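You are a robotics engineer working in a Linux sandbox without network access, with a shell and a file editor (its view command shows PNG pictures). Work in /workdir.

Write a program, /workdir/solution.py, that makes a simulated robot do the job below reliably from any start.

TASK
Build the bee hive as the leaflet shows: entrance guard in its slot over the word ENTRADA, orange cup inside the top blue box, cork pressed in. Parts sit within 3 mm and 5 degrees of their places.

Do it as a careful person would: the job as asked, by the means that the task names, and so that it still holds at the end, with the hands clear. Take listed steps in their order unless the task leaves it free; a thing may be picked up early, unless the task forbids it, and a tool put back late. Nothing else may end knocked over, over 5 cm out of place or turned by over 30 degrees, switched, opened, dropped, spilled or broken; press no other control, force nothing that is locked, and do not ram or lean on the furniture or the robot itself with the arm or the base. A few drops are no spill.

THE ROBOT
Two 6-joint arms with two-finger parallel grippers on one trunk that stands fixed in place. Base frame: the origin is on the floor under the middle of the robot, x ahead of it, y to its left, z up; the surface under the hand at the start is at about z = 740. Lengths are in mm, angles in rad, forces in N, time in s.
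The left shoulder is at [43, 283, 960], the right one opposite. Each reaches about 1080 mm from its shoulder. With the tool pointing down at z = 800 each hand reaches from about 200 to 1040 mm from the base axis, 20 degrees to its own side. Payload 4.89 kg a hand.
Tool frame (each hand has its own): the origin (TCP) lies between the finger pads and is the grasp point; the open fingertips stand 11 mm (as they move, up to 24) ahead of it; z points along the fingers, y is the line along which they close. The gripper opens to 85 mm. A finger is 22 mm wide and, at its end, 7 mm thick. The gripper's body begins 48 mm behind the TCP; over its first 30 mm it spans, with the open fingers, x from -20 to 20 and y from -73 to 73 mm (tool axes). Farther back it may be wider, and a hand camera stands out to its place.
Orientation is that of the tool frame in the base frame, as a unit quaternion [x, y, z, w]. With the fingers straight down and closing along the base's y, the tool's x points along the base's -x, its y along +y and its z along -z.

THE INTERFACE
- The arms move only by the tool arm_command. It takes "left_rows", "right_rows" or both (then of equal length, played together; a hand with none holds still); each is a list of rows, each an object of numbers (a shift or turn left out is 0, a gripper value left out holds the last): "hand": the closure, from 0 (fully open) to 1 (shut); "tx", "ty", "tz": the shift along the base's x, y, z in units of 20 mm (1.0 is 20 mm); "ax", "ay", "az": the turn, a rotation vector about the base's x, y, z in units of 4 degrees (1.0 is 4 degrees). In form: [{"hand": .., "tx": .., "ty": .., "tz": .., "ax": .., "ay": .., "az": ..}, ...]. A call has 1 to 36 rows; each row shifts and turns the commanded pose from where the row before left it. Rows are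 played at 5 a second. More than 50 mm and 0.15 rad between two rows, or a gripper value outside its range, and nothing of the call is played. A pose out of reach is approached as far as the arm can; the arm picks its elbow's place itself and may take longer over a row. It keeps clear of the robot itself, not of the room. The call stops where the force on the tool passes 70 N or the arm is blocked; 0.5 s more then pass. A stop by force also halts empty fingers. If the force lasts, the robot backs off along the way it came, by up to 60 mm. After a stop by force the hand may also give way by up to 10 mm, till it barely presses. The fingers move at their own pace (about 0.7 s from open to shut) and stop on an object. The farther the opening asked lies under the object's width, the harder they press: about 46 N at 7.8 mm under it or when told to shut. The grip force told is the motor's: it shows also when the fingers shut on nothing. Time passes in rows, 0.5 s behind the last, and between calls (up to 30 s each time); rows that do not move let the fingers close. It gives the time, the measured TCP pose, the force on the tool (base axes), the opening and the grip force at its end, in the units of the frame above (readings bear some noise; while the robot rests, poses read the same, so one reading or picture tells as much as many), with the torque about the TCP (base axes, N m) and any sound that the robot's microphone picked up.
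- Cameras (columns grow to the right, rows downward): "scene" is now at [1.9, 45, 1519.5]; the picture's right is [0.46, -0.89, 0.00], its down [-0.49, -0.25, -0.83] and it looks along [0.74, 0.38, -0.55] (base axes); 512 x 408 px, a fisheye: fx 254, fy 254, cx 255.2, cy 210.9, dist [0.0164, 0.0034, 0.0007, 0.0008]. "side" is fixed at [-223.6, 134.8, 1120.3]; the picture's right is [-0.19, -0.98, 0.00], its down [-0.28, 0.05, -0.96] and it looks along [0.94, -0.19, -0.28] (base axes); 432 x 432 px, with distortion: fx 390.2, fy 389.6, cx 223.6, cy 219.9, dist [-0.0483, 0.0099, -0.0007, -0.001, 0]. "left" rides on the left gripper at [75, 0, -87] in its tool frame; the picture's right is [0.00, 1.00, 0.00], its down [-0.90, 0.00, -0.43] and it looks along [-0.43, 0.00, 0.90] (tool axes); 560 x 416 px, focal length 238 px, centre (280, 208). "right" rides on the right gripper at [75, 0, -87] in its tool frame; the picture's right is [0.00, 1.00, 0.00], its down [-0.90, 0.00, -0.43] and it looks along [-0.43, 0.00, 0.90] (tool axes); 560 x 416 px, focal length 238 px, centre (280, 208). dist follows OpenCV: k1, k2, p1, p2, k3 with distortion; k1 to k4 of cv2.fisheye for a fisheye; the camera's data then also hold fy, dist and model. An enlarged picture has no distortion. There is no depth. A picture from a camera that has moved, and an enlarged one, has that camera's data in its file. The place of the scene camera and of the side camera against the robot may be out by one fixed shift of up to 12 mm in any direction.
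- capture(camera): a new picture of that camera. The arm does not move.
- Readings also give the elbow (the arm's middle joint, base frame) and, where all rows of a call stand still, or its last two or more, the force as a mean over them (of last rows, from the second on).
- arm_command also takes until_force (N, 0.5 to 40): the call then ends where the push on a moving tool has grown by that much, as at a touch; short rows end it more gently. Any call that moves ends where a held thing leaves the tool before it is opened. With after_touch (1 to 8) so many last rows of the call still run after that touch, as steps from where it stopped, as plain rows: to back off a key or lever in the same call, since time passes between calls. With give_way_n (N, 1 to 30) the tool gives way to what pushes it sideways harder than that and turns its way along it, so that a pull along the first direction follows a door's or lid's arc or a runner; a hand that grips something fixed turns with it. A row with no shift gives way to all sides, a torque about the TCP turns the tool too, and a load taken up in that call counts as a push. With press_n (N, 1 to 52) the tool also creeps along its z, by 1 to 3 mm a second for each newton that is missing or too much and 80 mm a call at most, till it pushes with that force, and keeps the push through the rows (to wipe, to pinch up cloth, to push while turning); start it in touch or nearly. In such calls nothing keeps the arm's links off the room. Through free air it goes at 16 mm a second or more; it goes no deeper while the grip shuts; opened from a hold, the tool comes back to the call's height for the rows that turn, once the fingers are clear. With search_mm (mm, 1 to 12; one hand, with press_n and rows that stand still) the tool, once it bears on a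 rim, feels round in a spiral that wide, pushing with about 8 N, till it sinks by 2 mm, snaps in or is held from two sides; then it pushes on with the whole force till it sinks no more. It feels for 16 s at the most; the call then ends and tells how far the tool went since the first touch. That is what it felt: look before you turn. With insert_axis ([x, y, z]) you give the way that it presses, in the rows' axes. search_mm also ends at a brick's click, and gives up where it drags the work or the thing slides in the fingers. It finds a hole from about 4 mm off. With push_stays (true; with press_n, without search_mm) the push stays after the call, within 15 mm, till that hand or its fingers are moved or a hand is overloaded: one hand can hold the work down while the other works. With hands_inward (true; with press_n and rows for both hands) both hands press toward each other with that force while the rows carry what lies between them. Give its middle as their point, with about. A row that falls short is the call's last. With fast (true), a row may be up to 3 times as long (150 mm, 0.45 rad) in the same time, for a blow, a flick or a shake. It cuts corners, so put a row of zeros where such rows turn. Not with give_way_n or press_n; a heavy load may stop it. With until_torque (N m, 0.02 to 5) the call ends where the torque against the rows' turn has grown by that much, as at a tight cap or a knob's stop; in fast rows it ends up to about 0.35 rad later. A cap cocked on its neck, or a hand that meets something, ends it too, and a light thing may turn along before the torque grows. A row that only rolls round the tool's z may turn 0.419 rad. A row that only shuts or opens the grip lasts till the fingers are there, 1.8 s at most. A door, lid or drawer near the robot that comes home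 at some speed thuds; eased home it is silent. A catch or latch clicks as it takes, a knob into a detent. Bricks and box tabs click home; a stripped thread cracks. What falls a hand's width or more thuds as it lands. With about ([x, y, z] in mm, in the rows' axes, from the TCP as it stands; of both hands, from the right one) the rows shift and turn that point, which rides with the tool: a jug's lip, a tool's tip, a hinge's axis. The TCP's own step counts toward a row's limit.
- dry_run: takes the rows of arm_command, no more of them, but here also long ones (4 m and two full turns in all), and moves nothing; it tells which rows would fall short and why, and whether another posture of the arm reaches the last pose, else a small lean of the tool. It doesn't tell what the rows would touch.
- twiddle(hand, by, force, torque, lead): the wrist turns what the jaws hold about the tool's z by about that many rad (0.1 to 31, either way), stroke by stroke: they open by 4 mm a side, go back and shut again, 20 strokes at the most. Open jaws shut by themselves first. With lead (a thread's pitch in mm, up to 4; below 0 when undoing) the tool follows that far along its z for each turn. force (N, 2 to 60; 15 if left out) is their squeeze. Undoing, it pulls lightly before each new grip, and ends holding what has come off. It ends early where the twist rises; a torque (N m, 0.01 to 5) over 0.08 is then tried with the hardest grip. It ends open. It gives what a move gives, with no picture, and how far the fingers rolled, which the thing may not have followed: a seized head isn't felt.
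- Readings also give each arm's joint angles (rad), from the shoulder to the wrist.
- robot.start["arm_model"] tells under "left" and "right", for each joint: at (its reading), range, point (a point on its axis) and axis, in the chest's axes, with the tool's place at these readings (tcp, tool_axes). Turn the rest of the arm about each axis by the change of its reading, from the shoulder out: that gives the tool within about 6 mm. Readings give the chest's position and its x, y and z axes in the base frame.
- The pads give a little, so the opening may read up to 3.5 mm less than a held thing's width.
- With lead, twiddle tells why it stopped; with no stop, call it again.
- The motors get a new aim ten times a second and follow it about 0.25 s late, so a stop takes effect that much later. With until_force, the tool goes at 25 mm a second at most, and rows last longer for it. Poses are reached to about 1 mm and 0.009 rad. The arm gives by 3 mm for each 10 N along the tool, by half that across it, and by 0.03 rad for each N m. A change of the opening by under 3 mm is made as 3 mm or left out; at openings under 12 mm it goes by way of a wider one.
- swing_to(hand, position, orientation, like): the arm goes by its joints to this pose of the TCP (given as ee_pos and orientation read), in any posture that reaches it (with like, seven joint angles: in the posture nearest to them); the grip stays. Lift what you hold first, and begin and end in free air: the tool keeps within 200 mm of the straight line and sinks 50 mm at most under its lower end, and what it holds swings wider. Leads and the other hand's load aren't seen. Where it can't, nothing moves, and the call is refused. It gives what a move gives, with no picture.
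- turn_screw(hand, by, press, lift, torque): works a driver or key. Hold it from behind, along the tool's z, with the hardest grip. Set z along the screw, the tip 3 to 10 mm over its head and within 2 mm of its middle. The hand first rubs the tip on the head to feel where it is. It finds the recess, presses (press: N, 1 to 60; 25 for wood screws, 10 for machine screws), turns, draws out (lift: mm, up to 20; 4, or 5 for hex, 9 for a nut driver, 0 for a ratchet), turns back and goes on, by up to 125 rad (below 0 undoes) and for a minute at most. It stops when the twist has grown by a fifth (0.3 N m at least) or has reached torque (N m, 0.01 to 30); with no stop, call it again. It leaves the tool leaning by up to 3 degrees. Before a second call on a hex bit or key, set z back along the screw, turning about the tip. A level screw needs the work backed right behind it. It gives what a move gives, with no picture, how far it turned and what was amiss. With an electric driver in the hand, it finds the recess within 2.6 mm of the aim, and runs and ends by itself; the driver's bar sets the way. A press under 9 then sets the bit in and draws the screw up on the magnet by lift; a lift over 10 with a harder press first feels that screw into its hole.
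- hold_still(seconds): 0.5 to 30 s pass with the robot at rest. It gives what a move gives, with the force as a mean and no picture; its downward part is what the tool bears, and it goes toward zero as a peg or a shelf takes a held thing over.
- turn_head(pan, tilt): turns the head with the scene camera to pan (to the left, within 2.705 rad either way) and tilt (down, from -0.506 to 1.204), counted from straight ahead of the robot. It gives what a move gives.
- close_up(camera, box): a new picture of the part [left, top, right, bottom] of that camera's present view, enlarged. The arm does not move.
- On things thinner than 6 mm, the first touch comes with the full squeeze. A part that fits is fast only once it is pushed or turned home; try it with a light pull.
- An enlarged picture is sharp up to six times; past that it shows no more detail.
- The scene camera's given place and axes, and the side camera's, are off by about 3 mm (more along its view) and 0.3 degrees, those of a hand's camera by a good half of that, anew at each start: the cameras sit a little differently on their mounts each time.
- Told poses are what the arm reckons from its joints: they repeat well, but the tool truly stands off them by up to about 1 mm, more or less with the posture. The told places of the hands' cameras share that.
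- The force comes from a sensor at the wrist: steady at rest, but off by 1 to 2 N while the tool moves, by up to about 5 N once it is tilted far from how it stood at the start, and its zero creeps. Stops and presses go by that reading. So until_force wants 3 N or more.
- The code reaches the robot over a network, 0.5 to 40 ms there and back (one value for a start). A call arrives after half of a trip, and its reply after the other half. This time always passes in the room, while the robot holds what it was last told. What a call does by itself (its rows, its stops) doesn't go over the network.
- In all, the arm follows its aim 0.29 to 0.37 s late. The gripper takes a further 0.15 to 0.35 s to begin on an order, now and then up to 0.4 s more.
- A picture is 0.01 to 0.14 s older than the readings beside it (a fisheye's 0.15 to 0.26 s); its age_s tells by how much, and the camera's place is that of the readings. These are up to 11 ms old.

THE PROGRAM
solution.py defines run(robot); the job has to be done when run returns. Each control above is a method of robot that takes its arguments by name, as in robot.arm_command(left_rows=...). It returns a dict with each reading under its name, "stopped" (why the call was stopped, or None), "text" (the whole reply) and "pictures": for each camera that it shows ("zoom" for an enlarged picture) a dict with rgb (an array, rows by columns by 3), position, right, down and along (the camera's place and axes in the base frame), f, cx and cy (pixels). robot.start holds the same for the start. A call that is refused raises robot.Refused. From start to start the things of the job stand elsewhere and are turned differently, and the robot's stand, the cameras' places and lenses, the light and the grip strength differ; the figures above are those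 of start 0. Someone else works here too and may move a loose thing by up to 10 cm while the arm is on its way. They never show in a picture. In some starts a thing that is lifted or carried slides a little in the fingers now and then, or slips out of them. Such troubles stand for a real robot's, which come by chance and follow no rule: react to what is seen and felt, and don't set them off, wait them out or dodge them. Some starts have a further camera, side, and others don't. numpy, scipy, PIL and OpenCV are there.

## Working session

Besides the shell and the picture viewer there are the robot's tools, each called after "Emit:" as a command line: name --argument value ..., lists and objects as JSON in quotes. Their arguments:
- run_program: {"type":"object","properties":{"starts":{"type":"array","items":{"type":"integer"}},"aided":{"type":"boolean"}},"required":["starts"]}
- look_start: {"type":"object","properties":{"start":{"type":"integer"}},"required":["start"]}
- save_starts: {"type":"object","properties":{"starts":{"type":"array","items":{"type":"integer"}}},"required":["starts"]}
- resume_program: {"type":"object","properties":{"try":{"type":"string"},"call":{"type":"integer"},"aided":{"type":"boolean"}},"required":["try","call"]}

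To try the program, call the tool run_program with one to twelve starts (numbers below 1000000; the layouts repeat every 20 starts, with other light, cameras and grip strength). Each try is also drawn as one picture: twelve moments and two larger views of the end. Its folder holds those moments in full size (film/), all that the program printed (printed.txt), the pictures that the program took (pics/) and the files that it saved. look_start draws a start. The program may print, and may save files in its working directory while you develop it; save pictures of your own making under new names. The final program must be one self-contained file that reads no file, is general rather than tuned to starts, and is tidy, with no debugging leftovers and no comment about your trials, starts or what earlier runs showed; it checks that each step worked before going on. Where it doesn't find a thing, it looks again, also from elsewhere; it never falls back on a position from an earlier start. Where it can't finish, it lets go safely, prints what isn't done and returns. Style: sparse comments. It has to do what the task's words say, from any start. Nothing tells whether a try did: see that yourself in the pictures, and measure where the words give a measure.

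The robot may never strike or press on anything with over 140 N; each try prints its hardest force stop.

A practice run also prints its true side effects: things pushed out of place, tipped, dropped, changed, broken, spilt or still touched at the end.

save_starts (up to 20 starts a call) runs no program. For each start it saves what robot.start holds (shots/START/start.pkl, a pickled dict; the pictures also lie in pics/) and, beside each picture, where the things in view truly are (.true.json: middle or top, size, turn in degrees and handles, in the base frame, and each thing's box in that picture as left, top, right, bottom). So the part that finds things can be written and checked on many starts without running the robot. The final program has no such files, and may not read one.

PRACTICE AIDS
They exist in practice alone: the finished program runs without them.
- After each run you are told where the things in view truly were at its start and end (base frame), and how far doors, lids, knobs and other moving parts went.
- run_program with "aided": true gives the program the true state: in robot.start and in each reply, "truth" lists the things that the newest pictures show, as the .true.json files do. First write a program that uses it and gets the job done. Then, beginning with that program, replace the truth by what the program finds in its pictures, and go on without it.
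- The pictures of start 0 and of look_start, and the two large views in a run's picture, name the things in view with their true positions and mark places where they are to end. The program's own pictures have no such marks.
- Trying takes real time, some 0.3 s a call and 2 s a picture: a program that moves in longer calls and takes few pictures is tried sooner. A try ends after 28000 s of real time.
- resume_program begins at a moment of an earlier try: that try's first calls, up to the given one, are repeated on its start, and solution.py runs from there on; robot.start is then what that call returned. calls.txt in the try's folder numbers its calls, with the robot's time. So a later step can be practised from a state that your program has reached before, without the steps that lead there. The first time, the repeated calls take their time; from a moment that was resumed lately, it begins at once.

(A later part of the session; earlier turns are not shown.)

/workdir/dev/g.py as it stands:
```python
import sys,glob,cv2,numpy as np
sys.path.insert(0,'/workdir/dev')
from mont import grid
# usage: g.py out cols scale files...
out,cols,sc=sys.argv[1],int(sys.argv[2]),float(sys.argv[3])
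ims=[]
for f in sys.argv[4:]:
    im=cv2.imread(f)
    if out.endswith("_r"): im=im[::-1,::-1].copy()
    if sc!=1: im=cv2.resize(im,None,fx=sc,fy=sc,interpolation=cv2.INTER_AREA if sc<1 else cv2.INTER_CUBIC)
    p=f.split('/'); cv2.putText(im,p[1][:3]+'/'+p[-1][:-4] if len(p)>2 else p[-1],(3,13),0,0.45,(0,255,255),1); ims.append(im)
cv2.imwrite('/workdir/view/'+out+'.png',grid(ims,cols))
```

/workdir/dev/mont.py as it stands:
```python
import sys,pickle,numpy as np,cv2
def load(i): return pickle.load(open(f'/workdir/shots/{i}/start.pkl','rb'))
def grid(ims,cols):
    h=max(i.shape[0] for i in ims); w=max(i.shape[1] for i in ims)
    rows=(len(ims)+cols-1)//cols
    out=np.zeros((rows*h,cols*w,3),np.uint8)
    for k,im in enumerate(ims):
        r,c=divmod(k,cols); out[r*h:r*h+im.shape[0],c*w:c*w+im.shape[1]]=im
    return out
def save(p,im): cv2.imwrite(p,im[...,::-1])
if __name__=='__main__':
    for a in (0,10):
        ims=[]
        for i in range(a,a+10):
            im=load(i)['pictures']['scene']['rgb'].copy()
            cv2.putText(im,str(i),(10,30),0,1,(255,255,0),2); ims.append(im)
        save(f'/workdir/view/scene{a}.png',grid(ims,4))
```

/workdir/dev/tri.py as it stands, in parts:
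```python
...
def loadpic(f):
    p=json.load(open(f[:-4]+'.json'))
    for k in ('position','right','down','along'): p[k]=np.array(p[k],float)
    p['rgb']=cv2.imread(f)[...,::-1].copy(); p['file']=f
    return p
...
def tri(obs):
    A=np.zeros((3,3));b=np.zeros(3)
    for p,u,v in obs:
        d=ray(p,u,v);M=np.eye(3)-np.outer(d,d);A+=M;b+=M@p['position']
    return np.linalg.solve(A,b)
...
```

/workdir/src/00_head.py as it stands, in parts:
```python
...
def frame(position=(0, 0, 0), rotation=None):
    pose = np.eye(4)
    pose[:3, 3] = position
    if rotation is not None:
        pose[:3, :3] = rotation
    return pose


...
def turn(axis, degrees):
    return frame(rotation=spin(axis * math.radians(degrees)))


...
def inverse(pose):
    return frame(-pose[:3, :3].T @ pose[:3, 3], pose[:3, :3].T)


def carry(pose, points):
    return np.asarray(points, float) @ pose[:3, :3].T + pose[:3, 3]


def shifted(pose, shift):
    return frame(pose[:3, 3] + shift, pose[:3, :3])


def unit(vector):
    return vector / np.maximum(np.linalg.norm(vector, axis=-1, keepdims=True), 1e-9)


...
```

Emit:
run_program --starts '[20,21,22,23,24,25,26,27,28,29]' --aided true

```text
start 20: the program ran to its end; ended at 17 s after 14 calls; force stops 0; side effects: none; picture: runs/008_start20/film.png
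truly, at the start (base frame, mm): entrance guard middle [448.0, 289.0, 753.0], turned 162.0 degrees; brood box middle [626.0, 158.0, 766.0], turned -73.0 degrees; upper brood box middle [863.0, -48.0, 766.0], turned -51.0 degrees; honey super middle [473.0, 67.0, 761.0], turned -130.0 degrees; honey super middle [723.0, -198.0, 761.0], turned 154.0 degrees; feeder cup middle [396.0, 150.0, 753.0], turned -41.0 degrees; hive lid middle [888.0, -319.0, 760.0], turned 168.0 degrees; vent cork middle [551.0, -73.0, 754.0], turned 122.0 degrees; leaflet middle [847.0, 249.0, 873.0], turned -42.0 degrees; parts block middle [516.0, 240.0, 748.0], turned -45.0 degrees
truly, at the end (base frame, mm): entrance guard middle [448.0, 289.0, 753.0], turned 162.0 degrees; brood box middle [626.0, 158.0, 766.0], turned -73.0 degrees; upper brood box middle [863.0, -48.0, 766.0], turned -51.0 degrees; honey super middle [473.0, 67.0, 761.0], turned -130.0 degrees; honey super middle [723.0, -198.0, 761.0], turned 154.0 degrees; feeder cup middle [396.0, 150.0, 753.0], turned -41.0 degrees; hive lid middle [888.0, -319.0, 760.0], turned 168.0 degrees; vent cork middle [551.0, -73.0, 754.0], turned 122.0 degrees; parts block middle [516.0, 240.0, 748.0], turned -45.0 degrees

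start 21: the program ran to its end; ended at 20 s after 14 calls; force stops 0; side effects: none; picture: runs/008_start21/film.png
truly, at the start (base frame, mm): entrance guard middle [660.0, 308.0, 753.0], turned -94.0 degrees; brood box middle [861.0, 125.0, 766.0], turned -90.0 degrees; upper brood box middle [879.0, -176.0, 766.0], turned -12.0 degrees; honey super middle [677.0, 135.0, 761.0], turned -151.0 degrees; honey super middle [673.0, -290.0, 761.0], turned -9.0 degrees; feeder cup middle [914.0, -43.0, 753.0], turned -54.0 degrees; hive lid middle [904.0, -342.0, 760.0], turned 178.0 degrees; vent cork middle [992.0, 248.0, 754.0], turned 63.0 degrees; feeder bottle middle [830.0, -645.0, 822.0], turned -180.0 degrees; parts block middle [835.0, 255.0, 748.0], turned -90.0 degrees
truly, at the end (base frame, mm): entrance guard middle [660.0, 308.0, 753.0], turned -94.0 degrees; brood box middle [861.0, 125.0, 766.0], turned -90.0 degrees; upper brood box middle [879.0, -176.0, 766.0], turned -12.0 degrees; honey super middle [677.0, 135.0, 761.0], turned -151.0 degrees; honey super middle [673.0, -290.0, 761.0], turned -9.0 degrees; feeder cup middle [914.0, -43.0, 753.0], turned -54.0 degrees; hive lid middle [904.0, -342.0, 760.0], turned 178.0 degrees; vent cork middle [992.0, 248.0, 754.0], turned 63.0 degrees

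start 22: the program ran to its end; ended at 21 s after 14 calls; force stops 0; side effects: none; picture: runs/008_start22/film.png
truly, at the start (base frame, mm): entrance guard middle [913.0, 57.0, 753.0], turned -162.0 degrees; brood box middle [856.0, 176.0, 766.0], turned -100.0 degrees; upper brood box middle [865.0, -143.0, 766.0], turned -70.0 degrees; honey super middle [671.0, 195.0, 761.0], turned -89.0 degrees; honey super middle [671.0, -145.0, 761.0], turned -99.0 degrees; feeder cup middle [622.0, 6.0, 753.0], turned -115.0 degrees; hive lid middle [738.0, -336.0, 760.0], turned 52.0 degrees; vent cork middle [633.0, 59.0, 754.0], turned 100.0 degrees; feeder bottle middle [830.0, -595.0, 822.0], turned -180.0 degrees
truly, at the end (base frame, mm): entrance guard middle [913.0, 57.0, 753.0], turned -162.0 degrees; brood box middle [856.0, 176.0, 766.0], turned -100.0 degrees; upper brood box middle [865.0, -143.0, 766.0], turned -70.0 degrees; honey super middle [671.0, 195.0, 761.0], turned -89.0 degrees; honey super middle [671.0, -145.0, 761.0], turned -99.0 degrees; feeder cup middle [622.0, 6.0, 753.0], turned -115.0 degrees; hive lid middle [738.0, -336.0, 760.0], turned 52.0 degrees; vent cork middle [633.0, 59.0, 754.0], turned 100.0 degrees

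start 23: the program ran to its end; ended at 17 s after 14 calls; force stops 0; side effects: none; picture: runs/008_start23/film.png
truly, at the start (base frame, mm): entrance guard middle [679.0, 442.0, 753.0], turned 19.0 degrees; brood box middle [898.0, 226.0, 766.0], turned -14.0 degrees; upper brood box middle [934.0, -90.0, 766.0], turned 13.0 degrees; honey super middle [737.0, 253.0, 761.0], turned -173.0 degrees; honey super middle [749.0, -188.0, 761.0], turned 1.0 degrees; feeder cup middle [677.0, 386.0, 753.0], turned 27.0 degrees; hive lid middle [895.0, -364.0, 760.0], turned 165.0 degrees; vent cork middle [658.0, 91.0, 754.0], turned -8.0 degrees; parts block middle [885.0, 355.0, 748.0], turned -90.0 degrees; feeder bottle middle [880.0, -545.0, 822.0], turned 180.0 degrees
truly, at the end (base frame, mm): entrance guard middle [679.0, 442.0, 753.0], turned 19.0 degrees; brood box middle [898.0, 226.0, 766.0], turned -14.0 degrees; upper brood box middle [934.0, -90.0, 766.0], turned 13.0 degrees; honey super middle [737.0, 253.0, 761.0], turned -173.0 degrees; honey super middle [749.0, -188.0, 761.0], turned 1.0 degrees; feeder cup middle [677.0, 386.0, 753.0], turned 27.0 degrees; hive lid middle [895.0, -364.0, 760.0], turned 165.0 degrees; vent cork middle [658.0, 91.0, 754.0], turned -8.0 degrees

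start 24: the program ran to its end; ended at 19 s after 14 calls; force stops 0; side effects: none; picture: runs/008_start24/film.png
truly, at the start (base frame, mm): entrance guard middle [781.0, 224.0, 753.0], turned 58.0 degrees; brood box middle [912.0, 35.0, 766.0], turned -91.0 degrees; upper brood box middle [907.0, -283.0, 766.0], turned 167.0 degrees; honey super middle [717.0, -1.0, 761.0], turned 10.0 degrees; honey super middle [734.0, -284.0, 761.0], turned -109.0 degrees; feeder cup middle [705.0, 152.0, 753.0], turned 66.0 degrees; hive lid middle [946.0, -482.0, 760.0], turned -26.0 degrees; vent cork middle [661.0, -167.0, 754.0], turned -6.0 degrees; parts block middle [885.0, 155.0, 748.0], turned -90.0 degrees
truly, at the end (base frame, mm): entrance guard middle [781.0, 224.0, 753.0], turned 58.0 degrees; brood box middle [912.0, 35.0, 766.0], turned -91.0 degrees; upper brood box middle [907.0, -283.0, 766.0], turned 167.0 degrees; honey super middle [717.0, -1.0, 761.0], turned 10.0 degrees; honey super middle [734.0, -284.0, 761.0], turned -109.0 degrees; feeder cup middle [705.0, 152.0, 753.0], turned 66.0 degrees; hive lid middle [946.0, -482.0, 760.0], turned -26.0 degrees; vent cork middle [661.0, -167.0, 754.0], turned -6.0 degrees

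start 25: the program ran to its end; ended at 22 s after 14 calls; force stops 0; side effects: none; picture: runs/008_start25/film.png
truly, at the start (base frame, mm): entrance guard middle [904.0, 431.0, 753.0], turned -123.0 degrees; brood box middle [894.0, 152.0, 766.0], turned -91.0 degrees; upper brood box middle [845.0, -132.0, 766.0], turned 18.0 degrees; honey super middle [682.0, 165.0, 761.0], turned 46.0 degrees; honey super middle [669.0, -219.0, 761.0], turned -112.0 degrees; feeder cup middle [689.0, 317.0, 753.0], turned 84.0 degrees; hive lid middle [881.0, -308.0, 760.0], turned -15.0 degrees; vent cork middle [903.0, 26.0, 754.0], turned 101.0 degrees; parts block middle [835.0, 305.0, 748.0], turned -90.0 degrees; feeder bottle middle [830.0, -595.0, 822.0], turned 180.0 degrees
truly, at the end (base frame, mm): entrance guard middle [904.0, 431.0, 753.0], turned -123.0 degrees; brood box middle [894.0, 152.0, 766.0], turned -91.0 degrees; upper brood box middle [845.0, -132.0, 766.0], turned 18.0 degrees; honey super middle [682.0, 165.0, 761.0], turned 46.0 degrees; honey super middle [669.0, -219.0, 761.0], turned -112.0 degrees; feeder cup middle [689.0, 317.0, 753.0], turned 84.0 degrees; hive lid middle [881.0, -308.0, 760.0], turned -15.0 degrees; vent cork middle [903.0, 26.0, 754.0], turned 101.0 degrees

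start 26: the program ran to its end; ended at 19 s after 14 calls; force stops 0; side effects: none; picture: runs/008_start26/film.png
truly, at the start (base frame, mm): entrance guard middle [606.0, 227.0, 753.0], turned -96.0 degrees; brood box middle [825.0, 81.0, 766.0], turned -79.0 degrees; upper brood box middle [800.0, -254.0, 766.0], turned -79.0 degrees; honey super middle [643.0, 69.0, 761.0], turned -95.0 degrees; honey super middle [606.0, -419.0, 761.0], turned 178.0 degrees; feeder cup middle [637.0, 304.0, 753.0], turned -61.0 degrees; hive lid middle [833.0, -428.0, 760.0], turned -171.0 degrees; vent cork middle [884.0, 222.0, 754.0], turned -120.0 degrees; parts block middle [785.0, 205.0, 748.0], turned -90.0 degrees; feeder bottle middle [780.0, -695.0, 822.0], turned -180.0 degrees
truly, at the end (base frame, mm): entrance guard middle [606.0, 227.0, 753.0], turned -96.0 degrees; brood box middle [825.0, 81.0, 766.0], turned -79.0 degrees; upper brood box middle [800.0, -254.0, 766.0], turned -79.0 degrees; honey super middle [643.0, 69.0, 761.0], turned -95.0 degrees; honey super middle [606.0, -419.0, 761.0], turned 178.0 degrees; feeder cup middle [637.0, 304.0, 753.0], turned -61.0 degrees; hive lid middle [833.0, -428.0, 760.0], turned -171.0 degrees; vent cork middle [884.0, 222.0, 754.0], turned -120.0 degrees

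start 27: the program ran to its end; ended at 17 s after 14 calls; force stops 0; side effects: none; picture: runs/008_start27/film.png
truly, at the start (base frame, mm): entrance guard middle [690.0, 276.0, 753.0], turned 179.0 degrees; brood box middle [846.0, 163.0, 766.0], turned 59.0 degrees; upper brood box middle [857.0, -143.0, 766.0], turned 74.0 degrees; honey super middle [653.0, 159.0, 761.0], turned -25.0 degrees; honey super middle [674.0, -165.0, 761.0], turned -110.0 degrees; feeder cup middle [767.0, 391.0, 753.0], turned -86.0 degrees; hive lid middle [805.0, -362.0, 760.0], turned -115.0 degrees; vent cork middle [717.0, 318.0, 754.0], turned 123.0 degrees; parts block middle [835.0, 305.0, 748.0], turned -90.0 degrees
truly, at the end (base frame, mm): entrance guard middle [690.0, 276.0, 753.0], turned 179.0 degrees; brood box middle [846.0, 163.0, 766.0], turned 59.0 degrees; upper brood box middle [857.0, -143.0, 766.0], turned 74.0 degrees; honey super middle [653.0, 159.0, 761.0], turned -25.0 degrees; honey super middle [674.0, -165.0, 761.0], turned -110.0 degrees; feeder cup middle [767.0, 391.0, 753.0], turned -86.0 degrees; hive lid middle [805.0, -362.0, 760.0], turned -115.0 degrees; vent cork middle [717.0, 318.0, 754.0], turned 123.0 degrees

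start 28: the program ran to its end; ended at 20 s after 14 calls; force stops 0; side effects: none; picture: runs/008_start28/film.png
truly, at the start (base frame, mm): entrance guard middle [997.0, 204.0, 753.0], turned -139.0 degrees; brood box middle [837.0, 168.0, 766.0], turned -95.0 degrees; upper brood box middle [817.0, -144.0, 766.0], turned -53.0 degrees; honey super middle [587.0, 130.0, 761.0], turned 5.0 degrees; honey super middle [640.0, -143.0, 761.0], turned -91.0 degrees; feeder cup middle [705.0, 395.0, 753.0], turned 8.0 degrees; hive lid middle [721.0, -341.0, 760.0], turned -44.0 degrees; vent cork middle [614.0, 258.0, 754.0], turned 141.0 degrees; parts block middle [785.0, 305.0, 748.0], turned -90.0 degrees
truly, at the end (base frame, mm): entrance guard middle [997.0, 204.0, 753.0], turned -139.0 degrees; brood box middle [837.0, 168.0, 766.0], turned -95.0 degrees; upper brood box middle [817.0, -144.0, 766.0], turned -53.0 degrees; honey super middle [587.0, 130.0, 761.0], turned 5.0 degrees; honey super middle [640.0, -143.0, 761.0], turned -91.0 degrees; feeder cup middle [705.0, 395.0, 753.0], turned 8.0 degrees; hive lid middle [721.0, -341.0, 760.0], turned -44.0 degrees; vent cork middle [614.0, 258.0, 754.0], turned 141.0 degrees

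start 29: the program ran to its end; ended at 18 s after 14 calls; force stops 0; side effects: none; picture: runs/008_start29/film.png
truly, at the start (base frame, mm): entrance guard middle [721.0, 325.0, 753.0], turned 33.0 degrees; brood box middle [774.0, 117.0, 766.0], turned -96.0 degrees; upper brood box middle [771.0, -212.0, 766.0], turned -91.0 degrees; honey super middle [585.0, 113.0, 761.0], turned -5.0 degrees; honey super middle [622.0, -202.0, 761.0], turned 85.0 degrees; feeder cup middle [647.0, 244.0, 753.0], turned 13.0 degrees; hive lid middle [705.0, -390.0, 760.0], turned -141.0 degrees; vent cork middle [778.0, 349.0, 754.0], turned -102.0 degrees; parts block middle [785.0, 255.0, 748.0], turned -90.0 degrees; feeder bottle middle [780.0, -645.0, 822.0], turned 180.0 degrees
truly, at the end (base frame, mm): entrance guard middle [721.0, 325.0, 753.0], turned 33.0 degrees; brood box middle [774.0, 117.0, 766.0], turned -96.0 degrees; upper brood box middle [771.0, -212.0, 766.0], turned -91.0 degrees; honey super middle [585.0, 113.0, 761.0], turned -5.0 degrees; honey super middle [622.0, -202.0, 761.0], turned 85.0 degrees; feeder cup middle [647.0, 244.0, 753.0], turned 13.0 degrees; hive lid middle [705.0, -390.0, 760.0], turned -141.0 degrees; vent cork middle [778.0, 349.0, 754.0], turned -102.0 degrees
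```

```bash
cd /workdir
python3 dev/g.py a 4 1 runs/008_start2[0137]/pics/*zoom.png
```

```text
(no output)
```

View /workdir/view/a.png

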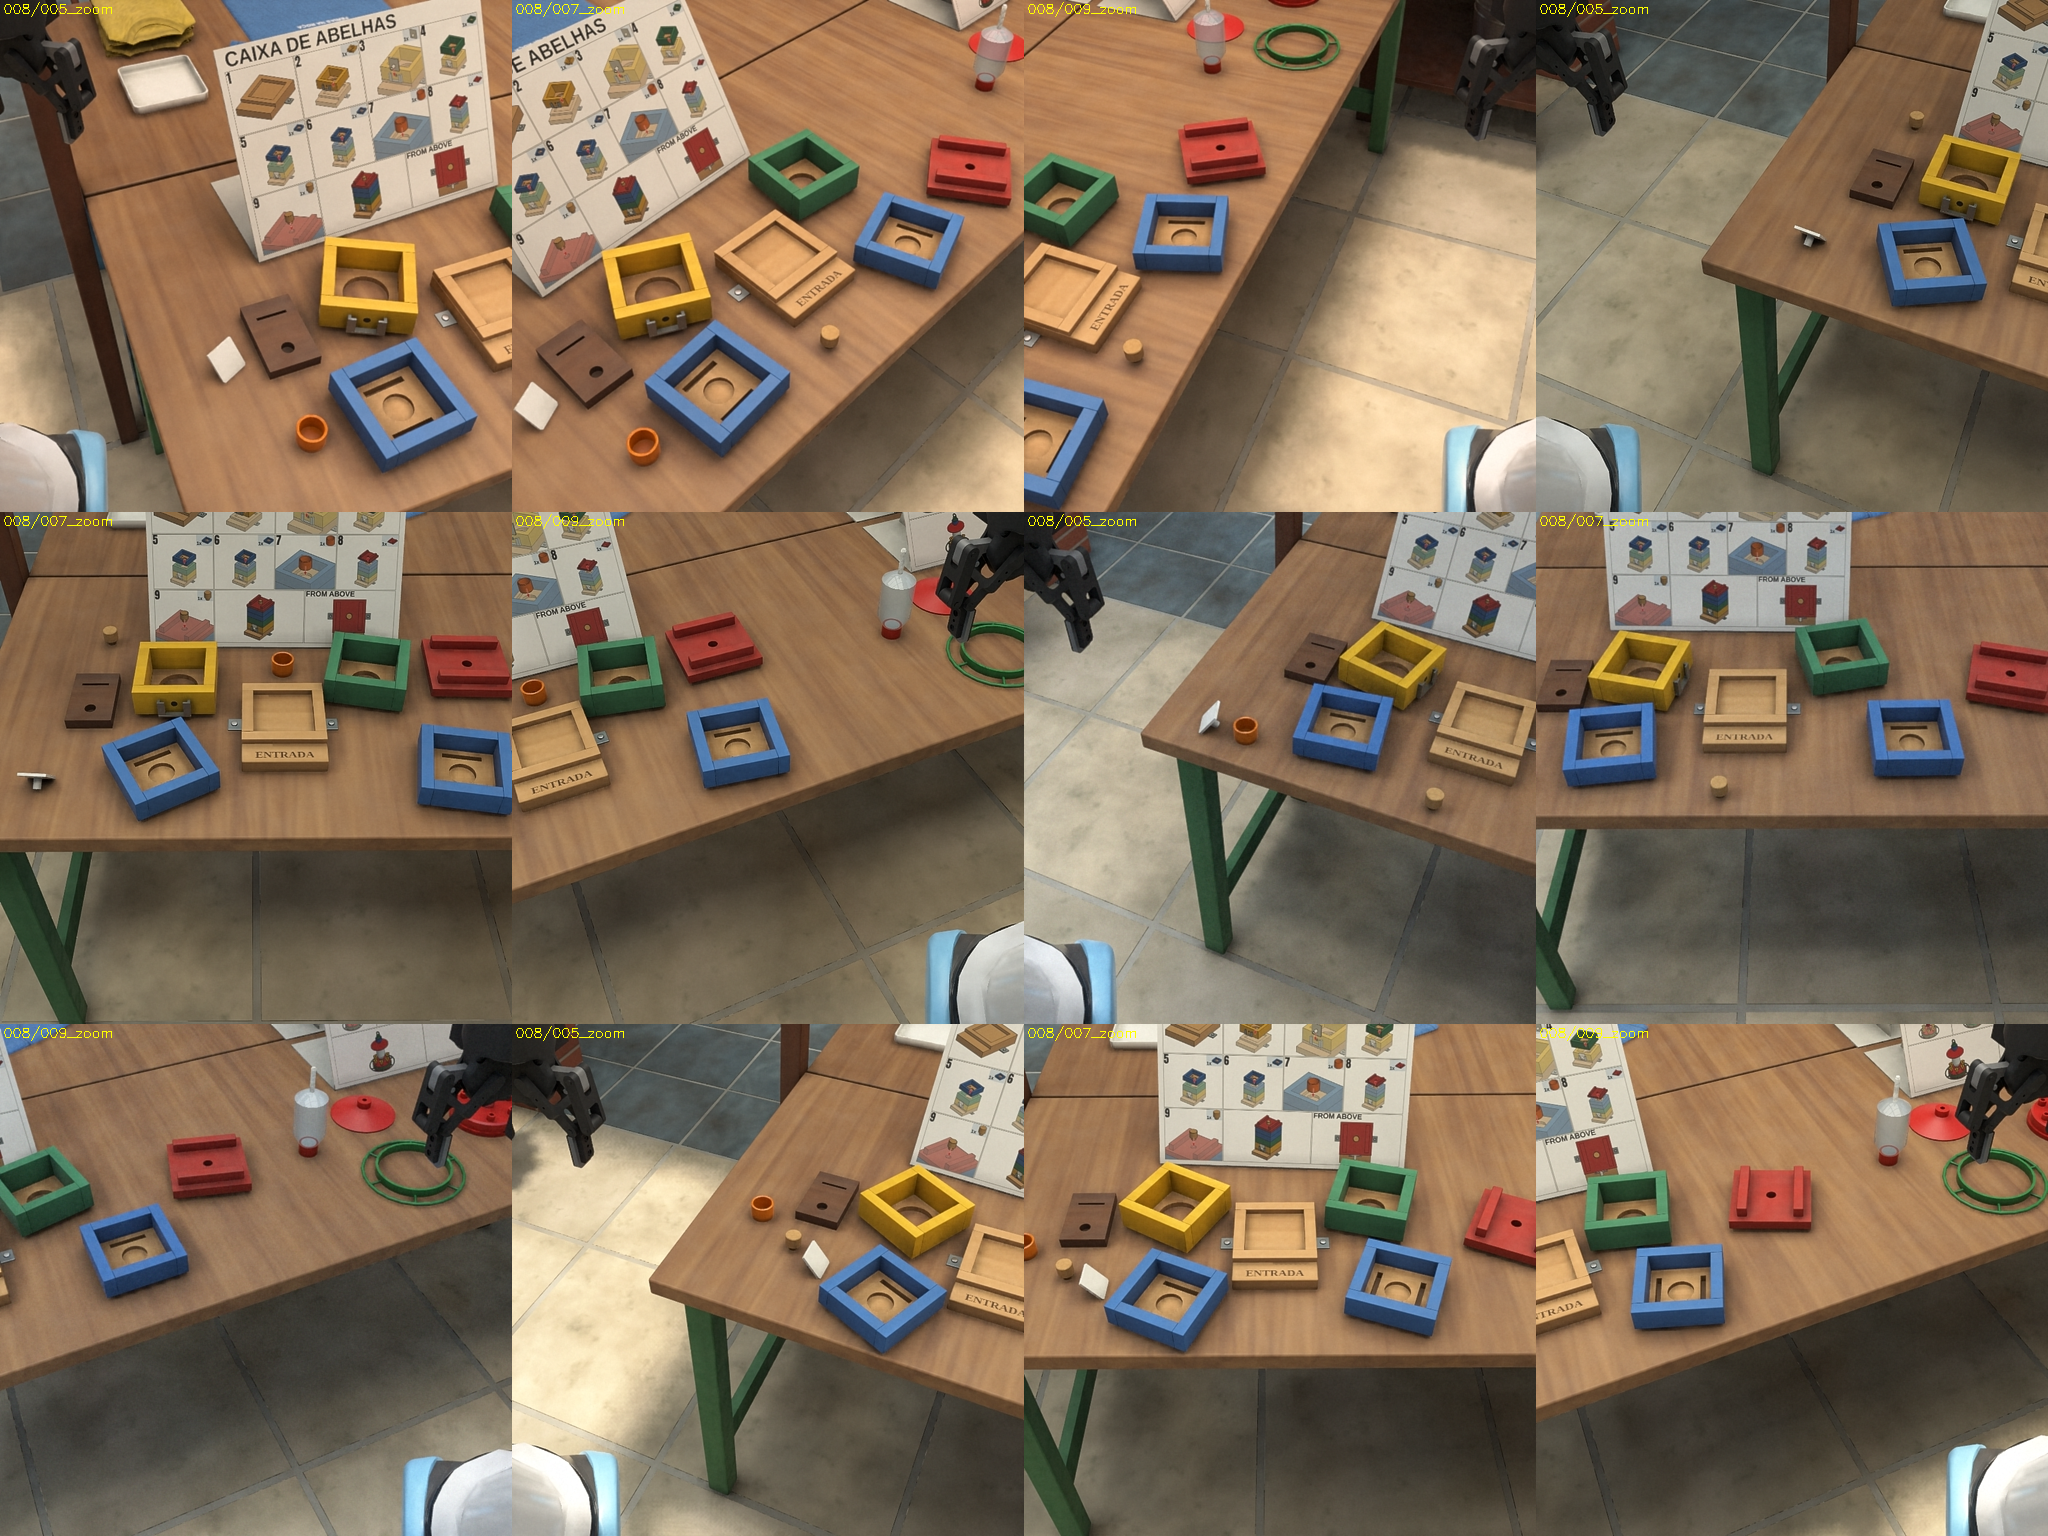

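```bash
cd /workdir; cat > src/10_shapes.py <<'E'

# ---------------------------------------------------------------- part models
# A part's frame lies at the middle of its underside, z up, its front towards -y.

OUTER, INNER, SPIGOT = 62.0, 45.0, 7.0
LEVEL = np.eye(4)


class Shape:
    """Edges to see a thing by, solids to hide and to collide, and its ways of resting."""

    def __init__(self, name, spacing, height):
        self.name, self.spacing, self.height = name, spacing, height
        self.points, self.tangents, self.tags = np.zeros((0, 3)), np.zeros((0, 3)), np.zeros(0, "U6")
        self.solids, self.skin = [], np.zeros((0, 3))
        self.rests = [LEVEL]
        self.twins = [LEVEL]
        self.lookalikes = [LEVEL]
        self.round = False

    def add(self, points, tangents, tag):
        self.points = np.vstack([self.points, points])
        self.tangents = np.vstack([self.tangents, np.broadcast_to(tangents, np.shape(points))])
        self.tags = np.append(self.tags, [tag] * len(points))

    def line(self, a, b, tag="edge", spacing=None):
        a, b = np.array(a, float), np.array(b, float)
        count = max(1, round(np.linalg.norm(b - a) / (spacing or self.spacing)) - 1)
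        self.add(np.linspace(a, b, count + 2)[1:-1], unit(b - a), tag)

    def loop(self, corners, tag="edge", spacing=None):
        for a, b in zip(corners, corners[1:] + corners[:1]):
            self.line(a, b, tag, spacing)

    def rectangle(self, xs, ys, z, tag="edge"):
        self.loop([(xs[0], ys[0], z), (xs[1], ys[0], z), (xs[1], ys[1], z), (xs[0], ys[1], z)], tag)

    def posts(self, xs, ys, zs, tag="edge"):
        for x, y in itertools.product(xs, ys):
            self.line((x, y, zs[0]), (x, y, zs[1]), tag)

    def ring(self, radius, z, tag="edge", axes=LEVEL, count=32):
        a = np.arange(count) * 2 * np.pi / count
        self.add(carry(axes, np.c_[radius * np.cos(a), radius * np.sin(a), np.full(count, z)]),
                 np.c_[-np.sin(a), np.cos(a), np.zeros(count)] @ axes[:3, :3].T, tag)

    def block(self, xs, ys, zs, axes=LEVEL):
        ends = np.array([xs, ys, zs], float)
        self.solids.append((axes @ frame(ends.mean(1)), np.abs(ends[:, 1] - ends[:, 0]) / 2, False))

    def drum(self, radius, zs, axes=LEVEL):
        half = np.array([radius, radius, (zs[1] - zs[0]) / 2])
        self.solids.append((axes @ frame(Z * sum(zs) / 2), half, True))

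    def paint(self, xs, ys, zs, axes=LEVEL):
        self.skin = np.vstack([self.skin, carry(axes, list(itertools.product(xs, ys, zs)))])

    def paint_round(self, radius, zs, count=12):
        for a in np.arange(count) * 2 * np.pi / count:
            self.paint([radius * math.cos(a)], [radius * math.sin(a)], zs)

    @property
    def middle(self):
        return Z * self.height / 2

    @property
    def radius(self):
        return float(np.linalg.norm(self.points - self.middle, axis=1).max())

    def outline(self, eye):
        """Edge points, their tangents and tags, with the sides of round solids as seen from eye."""
        points, tangents = [self.points], [self.tangents]
        for axes, half, is_round in self.solids:
            if is_round:
                e = carry(inverse(axes), eye)
                spread = math.acos(min(1, half[0] / max(math.hypot(e[0], e[1]), 1e-6)))
                for a in math.atan2(e[1], e[0]) + np.array([-spread, spread]):
                    foot = np.array([half[0] * math.cos(a), half[0] * math.sin(a), 0])
                    points.append(carry(axes, foot + np.outer(np.linspace(-0.7, 0.7, 5), half[2] * Z)))
                    tangents.append(np.tile(axes[:3, 2], (5, 1)))
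        points = np.vstack(points)
        return points, np.vstack(tangents), np.append(self.tags, ["edge"] * (len(points) - len(self.tags)))


def add_walls(shape, foot):
    top, outer, inner = shape.height, (-OUTER, OUTER), (-INNER, INNER)
    shape.rectangle(outer, outer, top)
    shape.rectangle(inner, inner, top)
    shape.posts(outer, outer, (foot, top))
    for side in (-1, 1):
        shape.block(outer, (side * INNER, side * OUTER), (foot, top))
        shape.block((side * INNER, side * OUTER), outer, (foot, top))
    for quarter in range(4):
        shape.paint(np.linspace(-53, 35, 6), [53.5], [top], turn(Z, 90 * quarter))


def base_shape():
    shape = Shape("base", 8, 31)
    add_walls(shape, 22)
    shape.rectangle((-44.8, 44.8), (-44.8, 44.8), 22)
    shape.loop([(-61.6, -62, 22), (-61.6, -96.8, 22), (61.6, -96.8, 22), (61.6, -62, 22)])
    shape.rectangle((-61.8, 61.8), (-97, 61.8), 0, "weak")
    shape.posts((-61.8, 61.8), (-97,), (0, 22))
    shape.block((-61.6, 61.6), (-96.8, 61.6), (0, 22))
    shape.paint(np.linspace(-52, 52, 5), [-70], [22])
    shape.paint([-52, 52], [-88], [22])
    shape.lookalikes = [turn(Z, 90 * k) for k in range(4)]
    return shape


def box_shape(name, height, floor, hole):
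    shape = Shape(name, 8, height)
    add_walls(shape, SPIGOT)
    shape.rectangle((-OUTER, OUTER), (-OUTER, OUTER), SPIGOT, "weak")
    shape.rectangle((-44.6, 44.6), (-44.6, 44.6), floor, "weak")
    shape.ring(hole, floor, count=20)
    shape.block((-44, 44), (-44, 44), (0, floor))
    for x, y in itertools.product((-1, 1), (-1, 1)):
        shape.line((x * INNER, y * INNER, height), (x * OUTER, y * INNER, height), "seam", 3)
    shape.twins = [LEVEL, turn(Z, 180)]
    shape.lookalikes = [LEVEL, turn(Z, 90)]
    return shape


def yellow_shape():
    shape = box_shape("yellow box", 52, 9, 32)
    wall, back, front, top = -OUTER, -OUTER - 5.2, -OUTER - 8, 37
    for k in (-1, 1):
        shape.loop([(k * 25, wall, top), (k * 25, front, top), (k * 14, front, top), (k * 14, back, top),
                    (k * 21, back, top), (k * 21, wall, top)], "rail", 2.5)
        shape.line((k * 25, front, 9), (k * 25, front, top), "rail", 4)
        shape.line((k * 14, front, 12), (k * 14, front, top), "rail", 4)
        shape.block((k * 25, k * 21), (front, wall), (9, top))
        shape.block((k * 25, k * 14), (front, back), (9, top))
    shape.line((-25, front, 9), (25, front, 9), "rail", 5)
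    shape.ring(4.9, 0, "rail", frame((0, wall, 29)) @ turn(X, 90), 8)
    shape.block((-25, 25), (front, wall), (9, 12))
    shape.twins = [LEVEL]
    shape.lookalikes = [turn(Z, 90 * k) for k in range(4)]
    return shape


def blue_shape():
    shape = box_shape("blue box", 42, 12, 19)
    for k in (-1, 1):
        shape.rectangle((k * 28, k * 36), (-28, 28), 12)
    return shape


def lid_shape():
    shape = Shape("lid", 8, 40)
    plate = (-63.7, 63.7)
    shape.rectangle(plate, plate, 23)
    shape.rectangle(plate, plate, SPIGOT, "weak")
    shape.block(plate, plate, (SPIGOT, 23))
    shape.block((-44, 44), (-44, 44), (0, SPIGOT))
    shape.ring(8, 23, "hole", count=28)
    for k in (-1, 1):
        shape.rectangle((k * 36.2, k * 53.4), (-53.3, 53.3), 39.7, "weak")
        shape.rectangle((k * 36, k * 53.7), (-53.7, 53.7), 23, "weak")
        shape.block((k * 36.2, k * 53.4), (-53.3, 53.3), (23, 39.7))
        shape.paint([k * 45], np.linspace(-44, 44, 5), [39.7])
        shape.paint([k * 20], np.linspace(-50, 50, 5), [23])
    shape.twins = [LEVEL, turn(Z, 180)]
    return shape


def round_rests(shape, radius):
    shape.round = True
    shape.rests = [LEVEL, frame(Z * radius) @ turn(X, 90) @ frame(-shape.middle),
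                   frame(Z * shape.height) @ turn(X, 180)]
    shape.twins = [turn(Z, 15 * k) for k in range(24)]


def cup_shape():
    shape = Shape("cup", 3, 26)
    shape.ring(18, 26)
    shape.ring(14.9, 26)
    shape.ring(18, 0.3, "weak")
    shape.drum(18, (0.3, 26))
    shape.paint_round(16.5, [26])
    shape.paint_round(18, [7, 19])
    shape.paint_round(10, [0.3], 6)
    round_rests(shape, 18)
    return shape


def cork_shape():
    shape = Shape("cork", 3, 28)
    shape.ring(12, 26.4)
    shape.ring(12, 8.6)
    shape.ring(7.7, 0, count=20)
    shape.drum(12, (8.6, 26.4))
    shape.drum(7.7, (0, 8.6))
    shape.paint_round(7, [26.4], 8)
    shape.paint_round(12, [17], 10)
    shape.paint_round(4, [0], 4)
    round_rests(shape, 12)
    return shape


def resting(shape, rotation):
    """The pose in which a shape, so turned, lies on z = 0 with its middle over the origin."""
    pose = rotation @ frame(-shape.middle)
    return shifted(pose, -Z * carry(pose, shape.points)[:, 2].min())


def guard_shape():
    shape = Shape("guard", 3, 44)
    for y in (-2, 2):
        shape.loop([(-20, y, 44), (20, y, 44), (20, y, 2.4), (17.6, y, 0), (-17.6, y, 0), (-20, y, 2.4)])
        shape.paint([-14, -5, 5, 14], [y], [6, 17, 28, 38])
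    for k in (-1, 1):
        for y in (-2, 2):
            shape.line((k * 20, y, 2.4), (k * 17.6, y, 0), spacing=0.9)
        shape.line((k * 20, -2, 44), (k * 20, 2, 44), spacing=1.3)
    shape.paint([-14, -5, 5, 14], [0], [44])
    shape.block((-20, 20), (-2, 2), (2.4, 44))
    shape.block((-17.6, 17.6), (-2, 2), (0, 44))
    spout = frame((0, -2, 18)) @ turn(X, 90)
    shape.ring(5.5, 16, axes=spout, count=16)
    shape.drum(5.5, (0, 16), spout)
    # It leans on its spout and one edge of the plate, or lies on its back.
    tilts = [turn(X, 38), turn(X, -90), turn(X, 128), turn(X, 42.2) @ turn(Y, 90), turn(X, 42.2) @ turn(Y, -90)]
    shape.rests = [resting(shape, tilt) for tilt in tilts]
    return shape


def block_shape():
    shape = Shape("parts block", 7, 17)
    shape.rectangle((-35, 35), (-55, 55), 17)
    shape.rectangle((-35, 35), (-55, 55), 0, "weak")
    shape.rectangle((-21, 21), (26, 30), 17)
    shape.ring(8.6, 17, axes=frame((0, -28, 0)), count=12)
    shape.block((-35, 35), (-55, 55), (0, 17))
    shape.paint([-25, 0, 25], [-46, -8, 12, 44], [17])
    shape.lookalikes = [LEVEL, turn(Z, 180)]
    return shape


def leaflet_shape():
    shape = Shape("leaflet", 16, 265)
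    for side in (0, 180):
        leaf = turn(Z, side) @ frame((0, -96, 0)) @ turn(X, -19.9)
        shape.loop([tuple(carry(leaf, c)) for c in ((-210, 0, 0), (210, 0, 0), (210, 0, 282), (-210, 0, 282))])
        shape.block((-210, 210), (0, 3), (0, 282), leaf)
        shape.paint(np.linspace(-195, 195, 12), [0], np.linspace(10, 270, 9), leaf)
    shape.twins = [LEVEL, turn(Z, 180)]
    return shape


BASE, YELLOW, BLUE, LID = base_shape(), yellow_shape(), blue_shape(), lid_shape()
GREEN = box_shape("green box", 52, 9, 24)
CUP, CORK, GUARD = cup_shape(), cork_shape(), guard_shape()
BLOCK, LEAFLET = block_shape(), leaflet_shape()


class Solids:
    """The solids of several placed shapes, for tests of sight and of distance."""

    def __init__(self, placed):
        rows = [(pose @ axes, half, is_round) for shape, pose in placed for axes, half, is_round in shape.solids]
        self.centre = np.array([row[0][:3, 3] for row in rows]).reshape(-1, 3)
        self.axes = np.array([row[0][:3, :3] for row in rows]).reshape(-1, 3, 3)
        self.half = np.array([row[1] for row in rows]).reshape(-1, 3)
        self.is_round = np.array([row[2] for row in rows], bool)

    def hide(self, points, eye, grow=-0.15):
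        start = (points - self.centre[:, None]) @ self.axes
        ray = (eye - points) @ self.axes
        ray[np.abs(ray) < 1e-9] = 1e-9
        half = self.half[:, None] + grow
        a, b = (-half - start) / ray, (half - start) / ray
        near, far = np.minimum(a, b).max(2), np.maximum(a, b).min(2)
        if self.is_round.any():
            p, d = start[self.is_round, :, :2], ray[self.is_round, :, :2]
            dd, pd = (d * d).sum(2), (p * d).sum(2)
            chord = np.sqrt(np.maximum(pd * pd - dd * ((p * p).sum(2) - half[self.is_round, :, 0] ** 2), 0))
            near[self.is_round] = np.maximum(near[self.is_round], (-pd - chord) / dd)
            far[self.is_round] = np.minimum(far[self.is_round], (-pd + chord) / dd)
        return ((near < far) & (far > 0) & (near < 1)).any(0)

    def gap(self, spheres, limit=40.0):
        """The least distance from spheres (x, y, z, radius) to any solid, up to limit."""
        points, radii = spheres[:, :3], spheres[:, 3]
        reach = np.linalg.norm(self.half, axis=1)[:, None] + radii + limit
        solid, sphere = np.nonzero(((points - self.centre[:, None]) ** 2).sum(2) < reach ** 2)
        if not len(solid):
            return limit
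        local = np.einsum("ni,nij->nj", points[sphere] - self.centre[solid], self.axes[solid])
        out = np.abs(local) - self.half[solid]
        is_round = self.is_round[solid]
        out[is_round, 0] = np.hypot(local[is_round, 0], local[is_round, 1]) - self.half[solid[is_round], 0]
        out[is_round, 1] = -1e3
        distance = np.linalg.norm(np.maximum(out, 0), axis=1) + np.minimum(out.max(1), 0)
        return min(limit, float((distance - radii[sphere]).min()))

E
cat > dev/common.py <<'E'
import sys,glob,pickle,json,time
sys.path.insert(0,'/workdir/dev')
for _f in sorted(glob.glob('/workdir/src/[0-9]*.py')): exec(compile(open(_f).read(),_f,'exec'))
from tri import loadpic
from mont import grid,save
TS={'entrance guard':GUARD,'brood box':YELLOW,'upper brood box':GREEN,'honey super':BLUE,'feeder cup':CUP,'hive lid':LID,'vent cork':CORK,'parts block':BLOCK,'leaflet':LEAFLET}
def true_pose(t):
    s=TS[t['name']]; c=np.array(t['centre']); R=turn(Z,t['yaw'])
    if s is GUARD: return frame(c)@R@turn(X,t['tilt'])@frame((0,8,-22))
    if s is YELLOW: return frame(c)@R@frame((0,4,-26))
    return frame(c)@R@turn(X,t['tilt'])@frame(-s.middle)
E
cat > dev/t3.py <<'E'
exec(open('/workdir/dev/common.py').read())
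def proj(p,P):
    d=P-p['position']; return np.c_[d@p['right'],d@p['down']]/(d@p['along'])[:,None]*p['f']+[p['cx']-.5,p['cy']-.5]
def feat(rgb):
    l=np.log(cv2.GaussianBlur(rgb.astype(np.float32),(0,0),1)+6); return np.dstack([l[...,0]-l[...,1],l[...,1]-l[...,2],l[...,1]])
res={}
for d in sorted(glob.glob('runs/008_*')):
    tr=[t for t in pickle.load(open(d+'/truth.pkl','rb')) if t['name'] in TS]
    placed=[(TS[t['name']],true_pose(t)) for t in tr]; S=Solids(placed); out=[]
    for f in sorted(glob.glob(d+'/pics/*.png')):
        if 'side' in f or 'scene' in f or '005_zoom' in f or '009_zoom' in f: continue
        p=loadpic(f); F=feat(p['rgb']); h,w=F.shape[:2]
        m=(F[...,0]>.15)&(F[...,0]<.6)&(F[...,1]>.1)&(F[...,1]<.75)&(F[...,2]>3.8)
        H,ea,eb=np.histogram2d(F[...,0][m],F[...,1][m],[45,65],[[.15,.6],[.1,.75]]); H=cv2.GaussianBlur(H,(0,0),2); i,j=np.unravel_index(H.argmax(),H.shape)
        ref=np.array([ea[i]+.005,eb[j]+.005]); near=np.linalg.norm(F[...,:2]-ref,axis=2)<.04; ref=np.r_[ref,np.median(F[...,2][near])]
        out.append((f[-9:-4],ref.round(2).tolist(),round(float(near.mean()),2)))
        if 'zoom' in f: continue
        for s,P in placed:
            W=carry(P,s.skin); u=proj(p,W); ok=~S.hide(W,p['position'])&(u>3).all(1)&(u<[w-3,215]).all(1)&((W-p['position'])@p['along']>0)
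            if ok.sum()>5:
                v=F[u[ok,1].round().astype(int),u[ok,0].round().astype(int)]-ref; res.setdefault(s.name,[]).append(np.median(v,0))
    print(d[-7:],out)
for k,v in res.items():
    v=np.array(v); print(k,len(v),np.percentile(v,[5,25,50,75,95],axis=0).T.round(2).tolist())
E
python3 dev/t3.py
```

```text
start20 [('_left', [0.25, 0.3, 4.92], 0.28), ('right', [0.28, 0.32, 4.98], 0.17), ('_zoom', [0.31, 0.34, 4.88], 0.29), ('_left', [0.24, 0.29, 5.02], 0.22), ('right', [0.28, 0.32, 4.94], 0.2)]
start21 [('_left', [0.27, 0.32, 4.78], 0.16), ('right', [0.25, 0.32, 4.49], 0.22), ('_zoom', [0.27, 0.32, 4.68], 0.3), ('_left', [0.27, 0.32, 4.78], 0.17), ('_left', [0.27, 0.31, 4.67], 0.27)]
start22 [('_left', [0.24, 0.26, 4.7], 0.14), ('right', [0.28, 0.3, 4.98], 0.21), ('_zoom', [0.31, 0.3, 4.64], 0.26), ('_left', [0.24, 0.26, 4.76], 0.23), ('_left', [0.24, 0.26, 4.81], 0.21)]
start23 [('_left', [0.22, 0.22, 4.79], 0.2), ('right', [0.22, 0.24, 4.78], 0.29), ('_zoom', [0.24, 0.26, 4.73], 0.3), ('_left', [0.22, 0.24, 4.84], 0.15), ('_left', [0.22, 0.25, 4.71], 0.22)]
start24 [('_left', [0.27, 0.28, 4.8], 0.13), ('right', [0.27, 0.26, 4.78], 0.2), ('_zoom', [0.3, 0.3, 4.69], 0.25), ('_left', [0.27, 0.28, 4.77], 0.21), ('right', [0.27, 0.26, 4.79], 0.2)]
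start25 [('_left', [0.24, 0.26, 4.79], 0.21), ('right', [0.28, 0.3, 4.71], 0.28), ('_zoom', [0.27, 0.34, 4.77], 0.29), ('_left', [0.24, 0.28, 4.74], 0.26), ('_left', [0.25, 0.29, 4.76], 0.28)]
start26 [('_left', [0.3, 0.28, 4.7], 0.18), ('right', [0.3, 0.3, 4.71], 0.23), ('_zoom', [0.28, 0.26, 4.73], 0.31), ('_left', [0.31, 0.3, 4.75], 0.13), ('_left', [0.3, 0.26, 4.65], 0.2)]
start27 [('_left', [0.25, 0.3, 4.92], 0.15), ('right', [0.24, 0.3, 4.8], 0.18), ('_zoom', [0.27, 0.32, 4.86], 0.28), ('_left', [0.25, 0.3, 4.88], 0.19), ('_left', [0.24, 0.28, 4.92], 0.18)]
start28 [('_left', [0.25, 0.29, 4.93], 0.17), ('right', [0.27, 0.32, 5.22], 0.19), ('_zoom', [0.32, 0.36, 4.84], 0.26), ('_left', [0.27, 0.31, 4.73], 0.28), ('_left', [0.26, 0.32, 4.78], 0.17)]
start29 [('_left', [0.24, 0.25, 4.75], 0.23), ('right', [0.3, 0.32, 4.78], 0.26), ('_zoom', [0.31, 0.32, 4.85], 0.28), ('_left', [0.24, 0.25, 4.75], 0.21), ('_left', [0.24, 0.24, 4.69], 0.24)]
yellow box 9 [[-0.11, -0.05, -0.04, -0.04, -0.02], [0.54, 0.66, 0.72, 0.76, 0.8], [0.43, 0.46, 0.48, 0.49, 0.53]]
blue box 42 [[-0.68, -0.64, -0.63, -0.6, -0.56], [-0.66, -0.64, -0.63, -0.6, -0.59], [0.02, 0.08, 0.1, 0.13, 0.15]]
cork 20 [[-0.04, -0.03, -0.02, -0.01, 0.03], [0.11, 0.12, 0.13, 0.14, 0.16], [-0.36, 0.02, 0.09, 0.23, 0.3]]
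parts block 1 [[0.0, 0.0, 0.0, 0.0, 0.0], [-0.09, -0.09, -0.09, -0.09, -0.09], [-0.27, -0.27, -0.27, -0.27, -0.27]]
guard 13 [[-0.26, -0.25, -0.24, -0.22, -0.2], [-0.24, -0.23, -0.22, -0.2, -0.19], [0.47, 0.53, 0.54, 0.59, 0.68]]
cup 18 [[0.22, 0.24, 0.27, 0.31, 0.34], [0.28, 0.31, 0.38, 0.48, 0.7], [-0.59, -0.4, -0.26, -0.18, -0.11]]
green box 2 [[-0.77, -0.76, -0.75, -0.73, -0.72], [0.0, 0.0, 0.0, 0.0, 0.0], [0.22, 0.24, 0.27, 0.3, 0.32]]
lid 1 [[0.48, 0.48, 0.48, 0.48, 0.48], [-0.2, -0.2, -0.2, -0.2, -0.2], [-0.36, -0.36, -0.36, -0.36, -0.36]]
```

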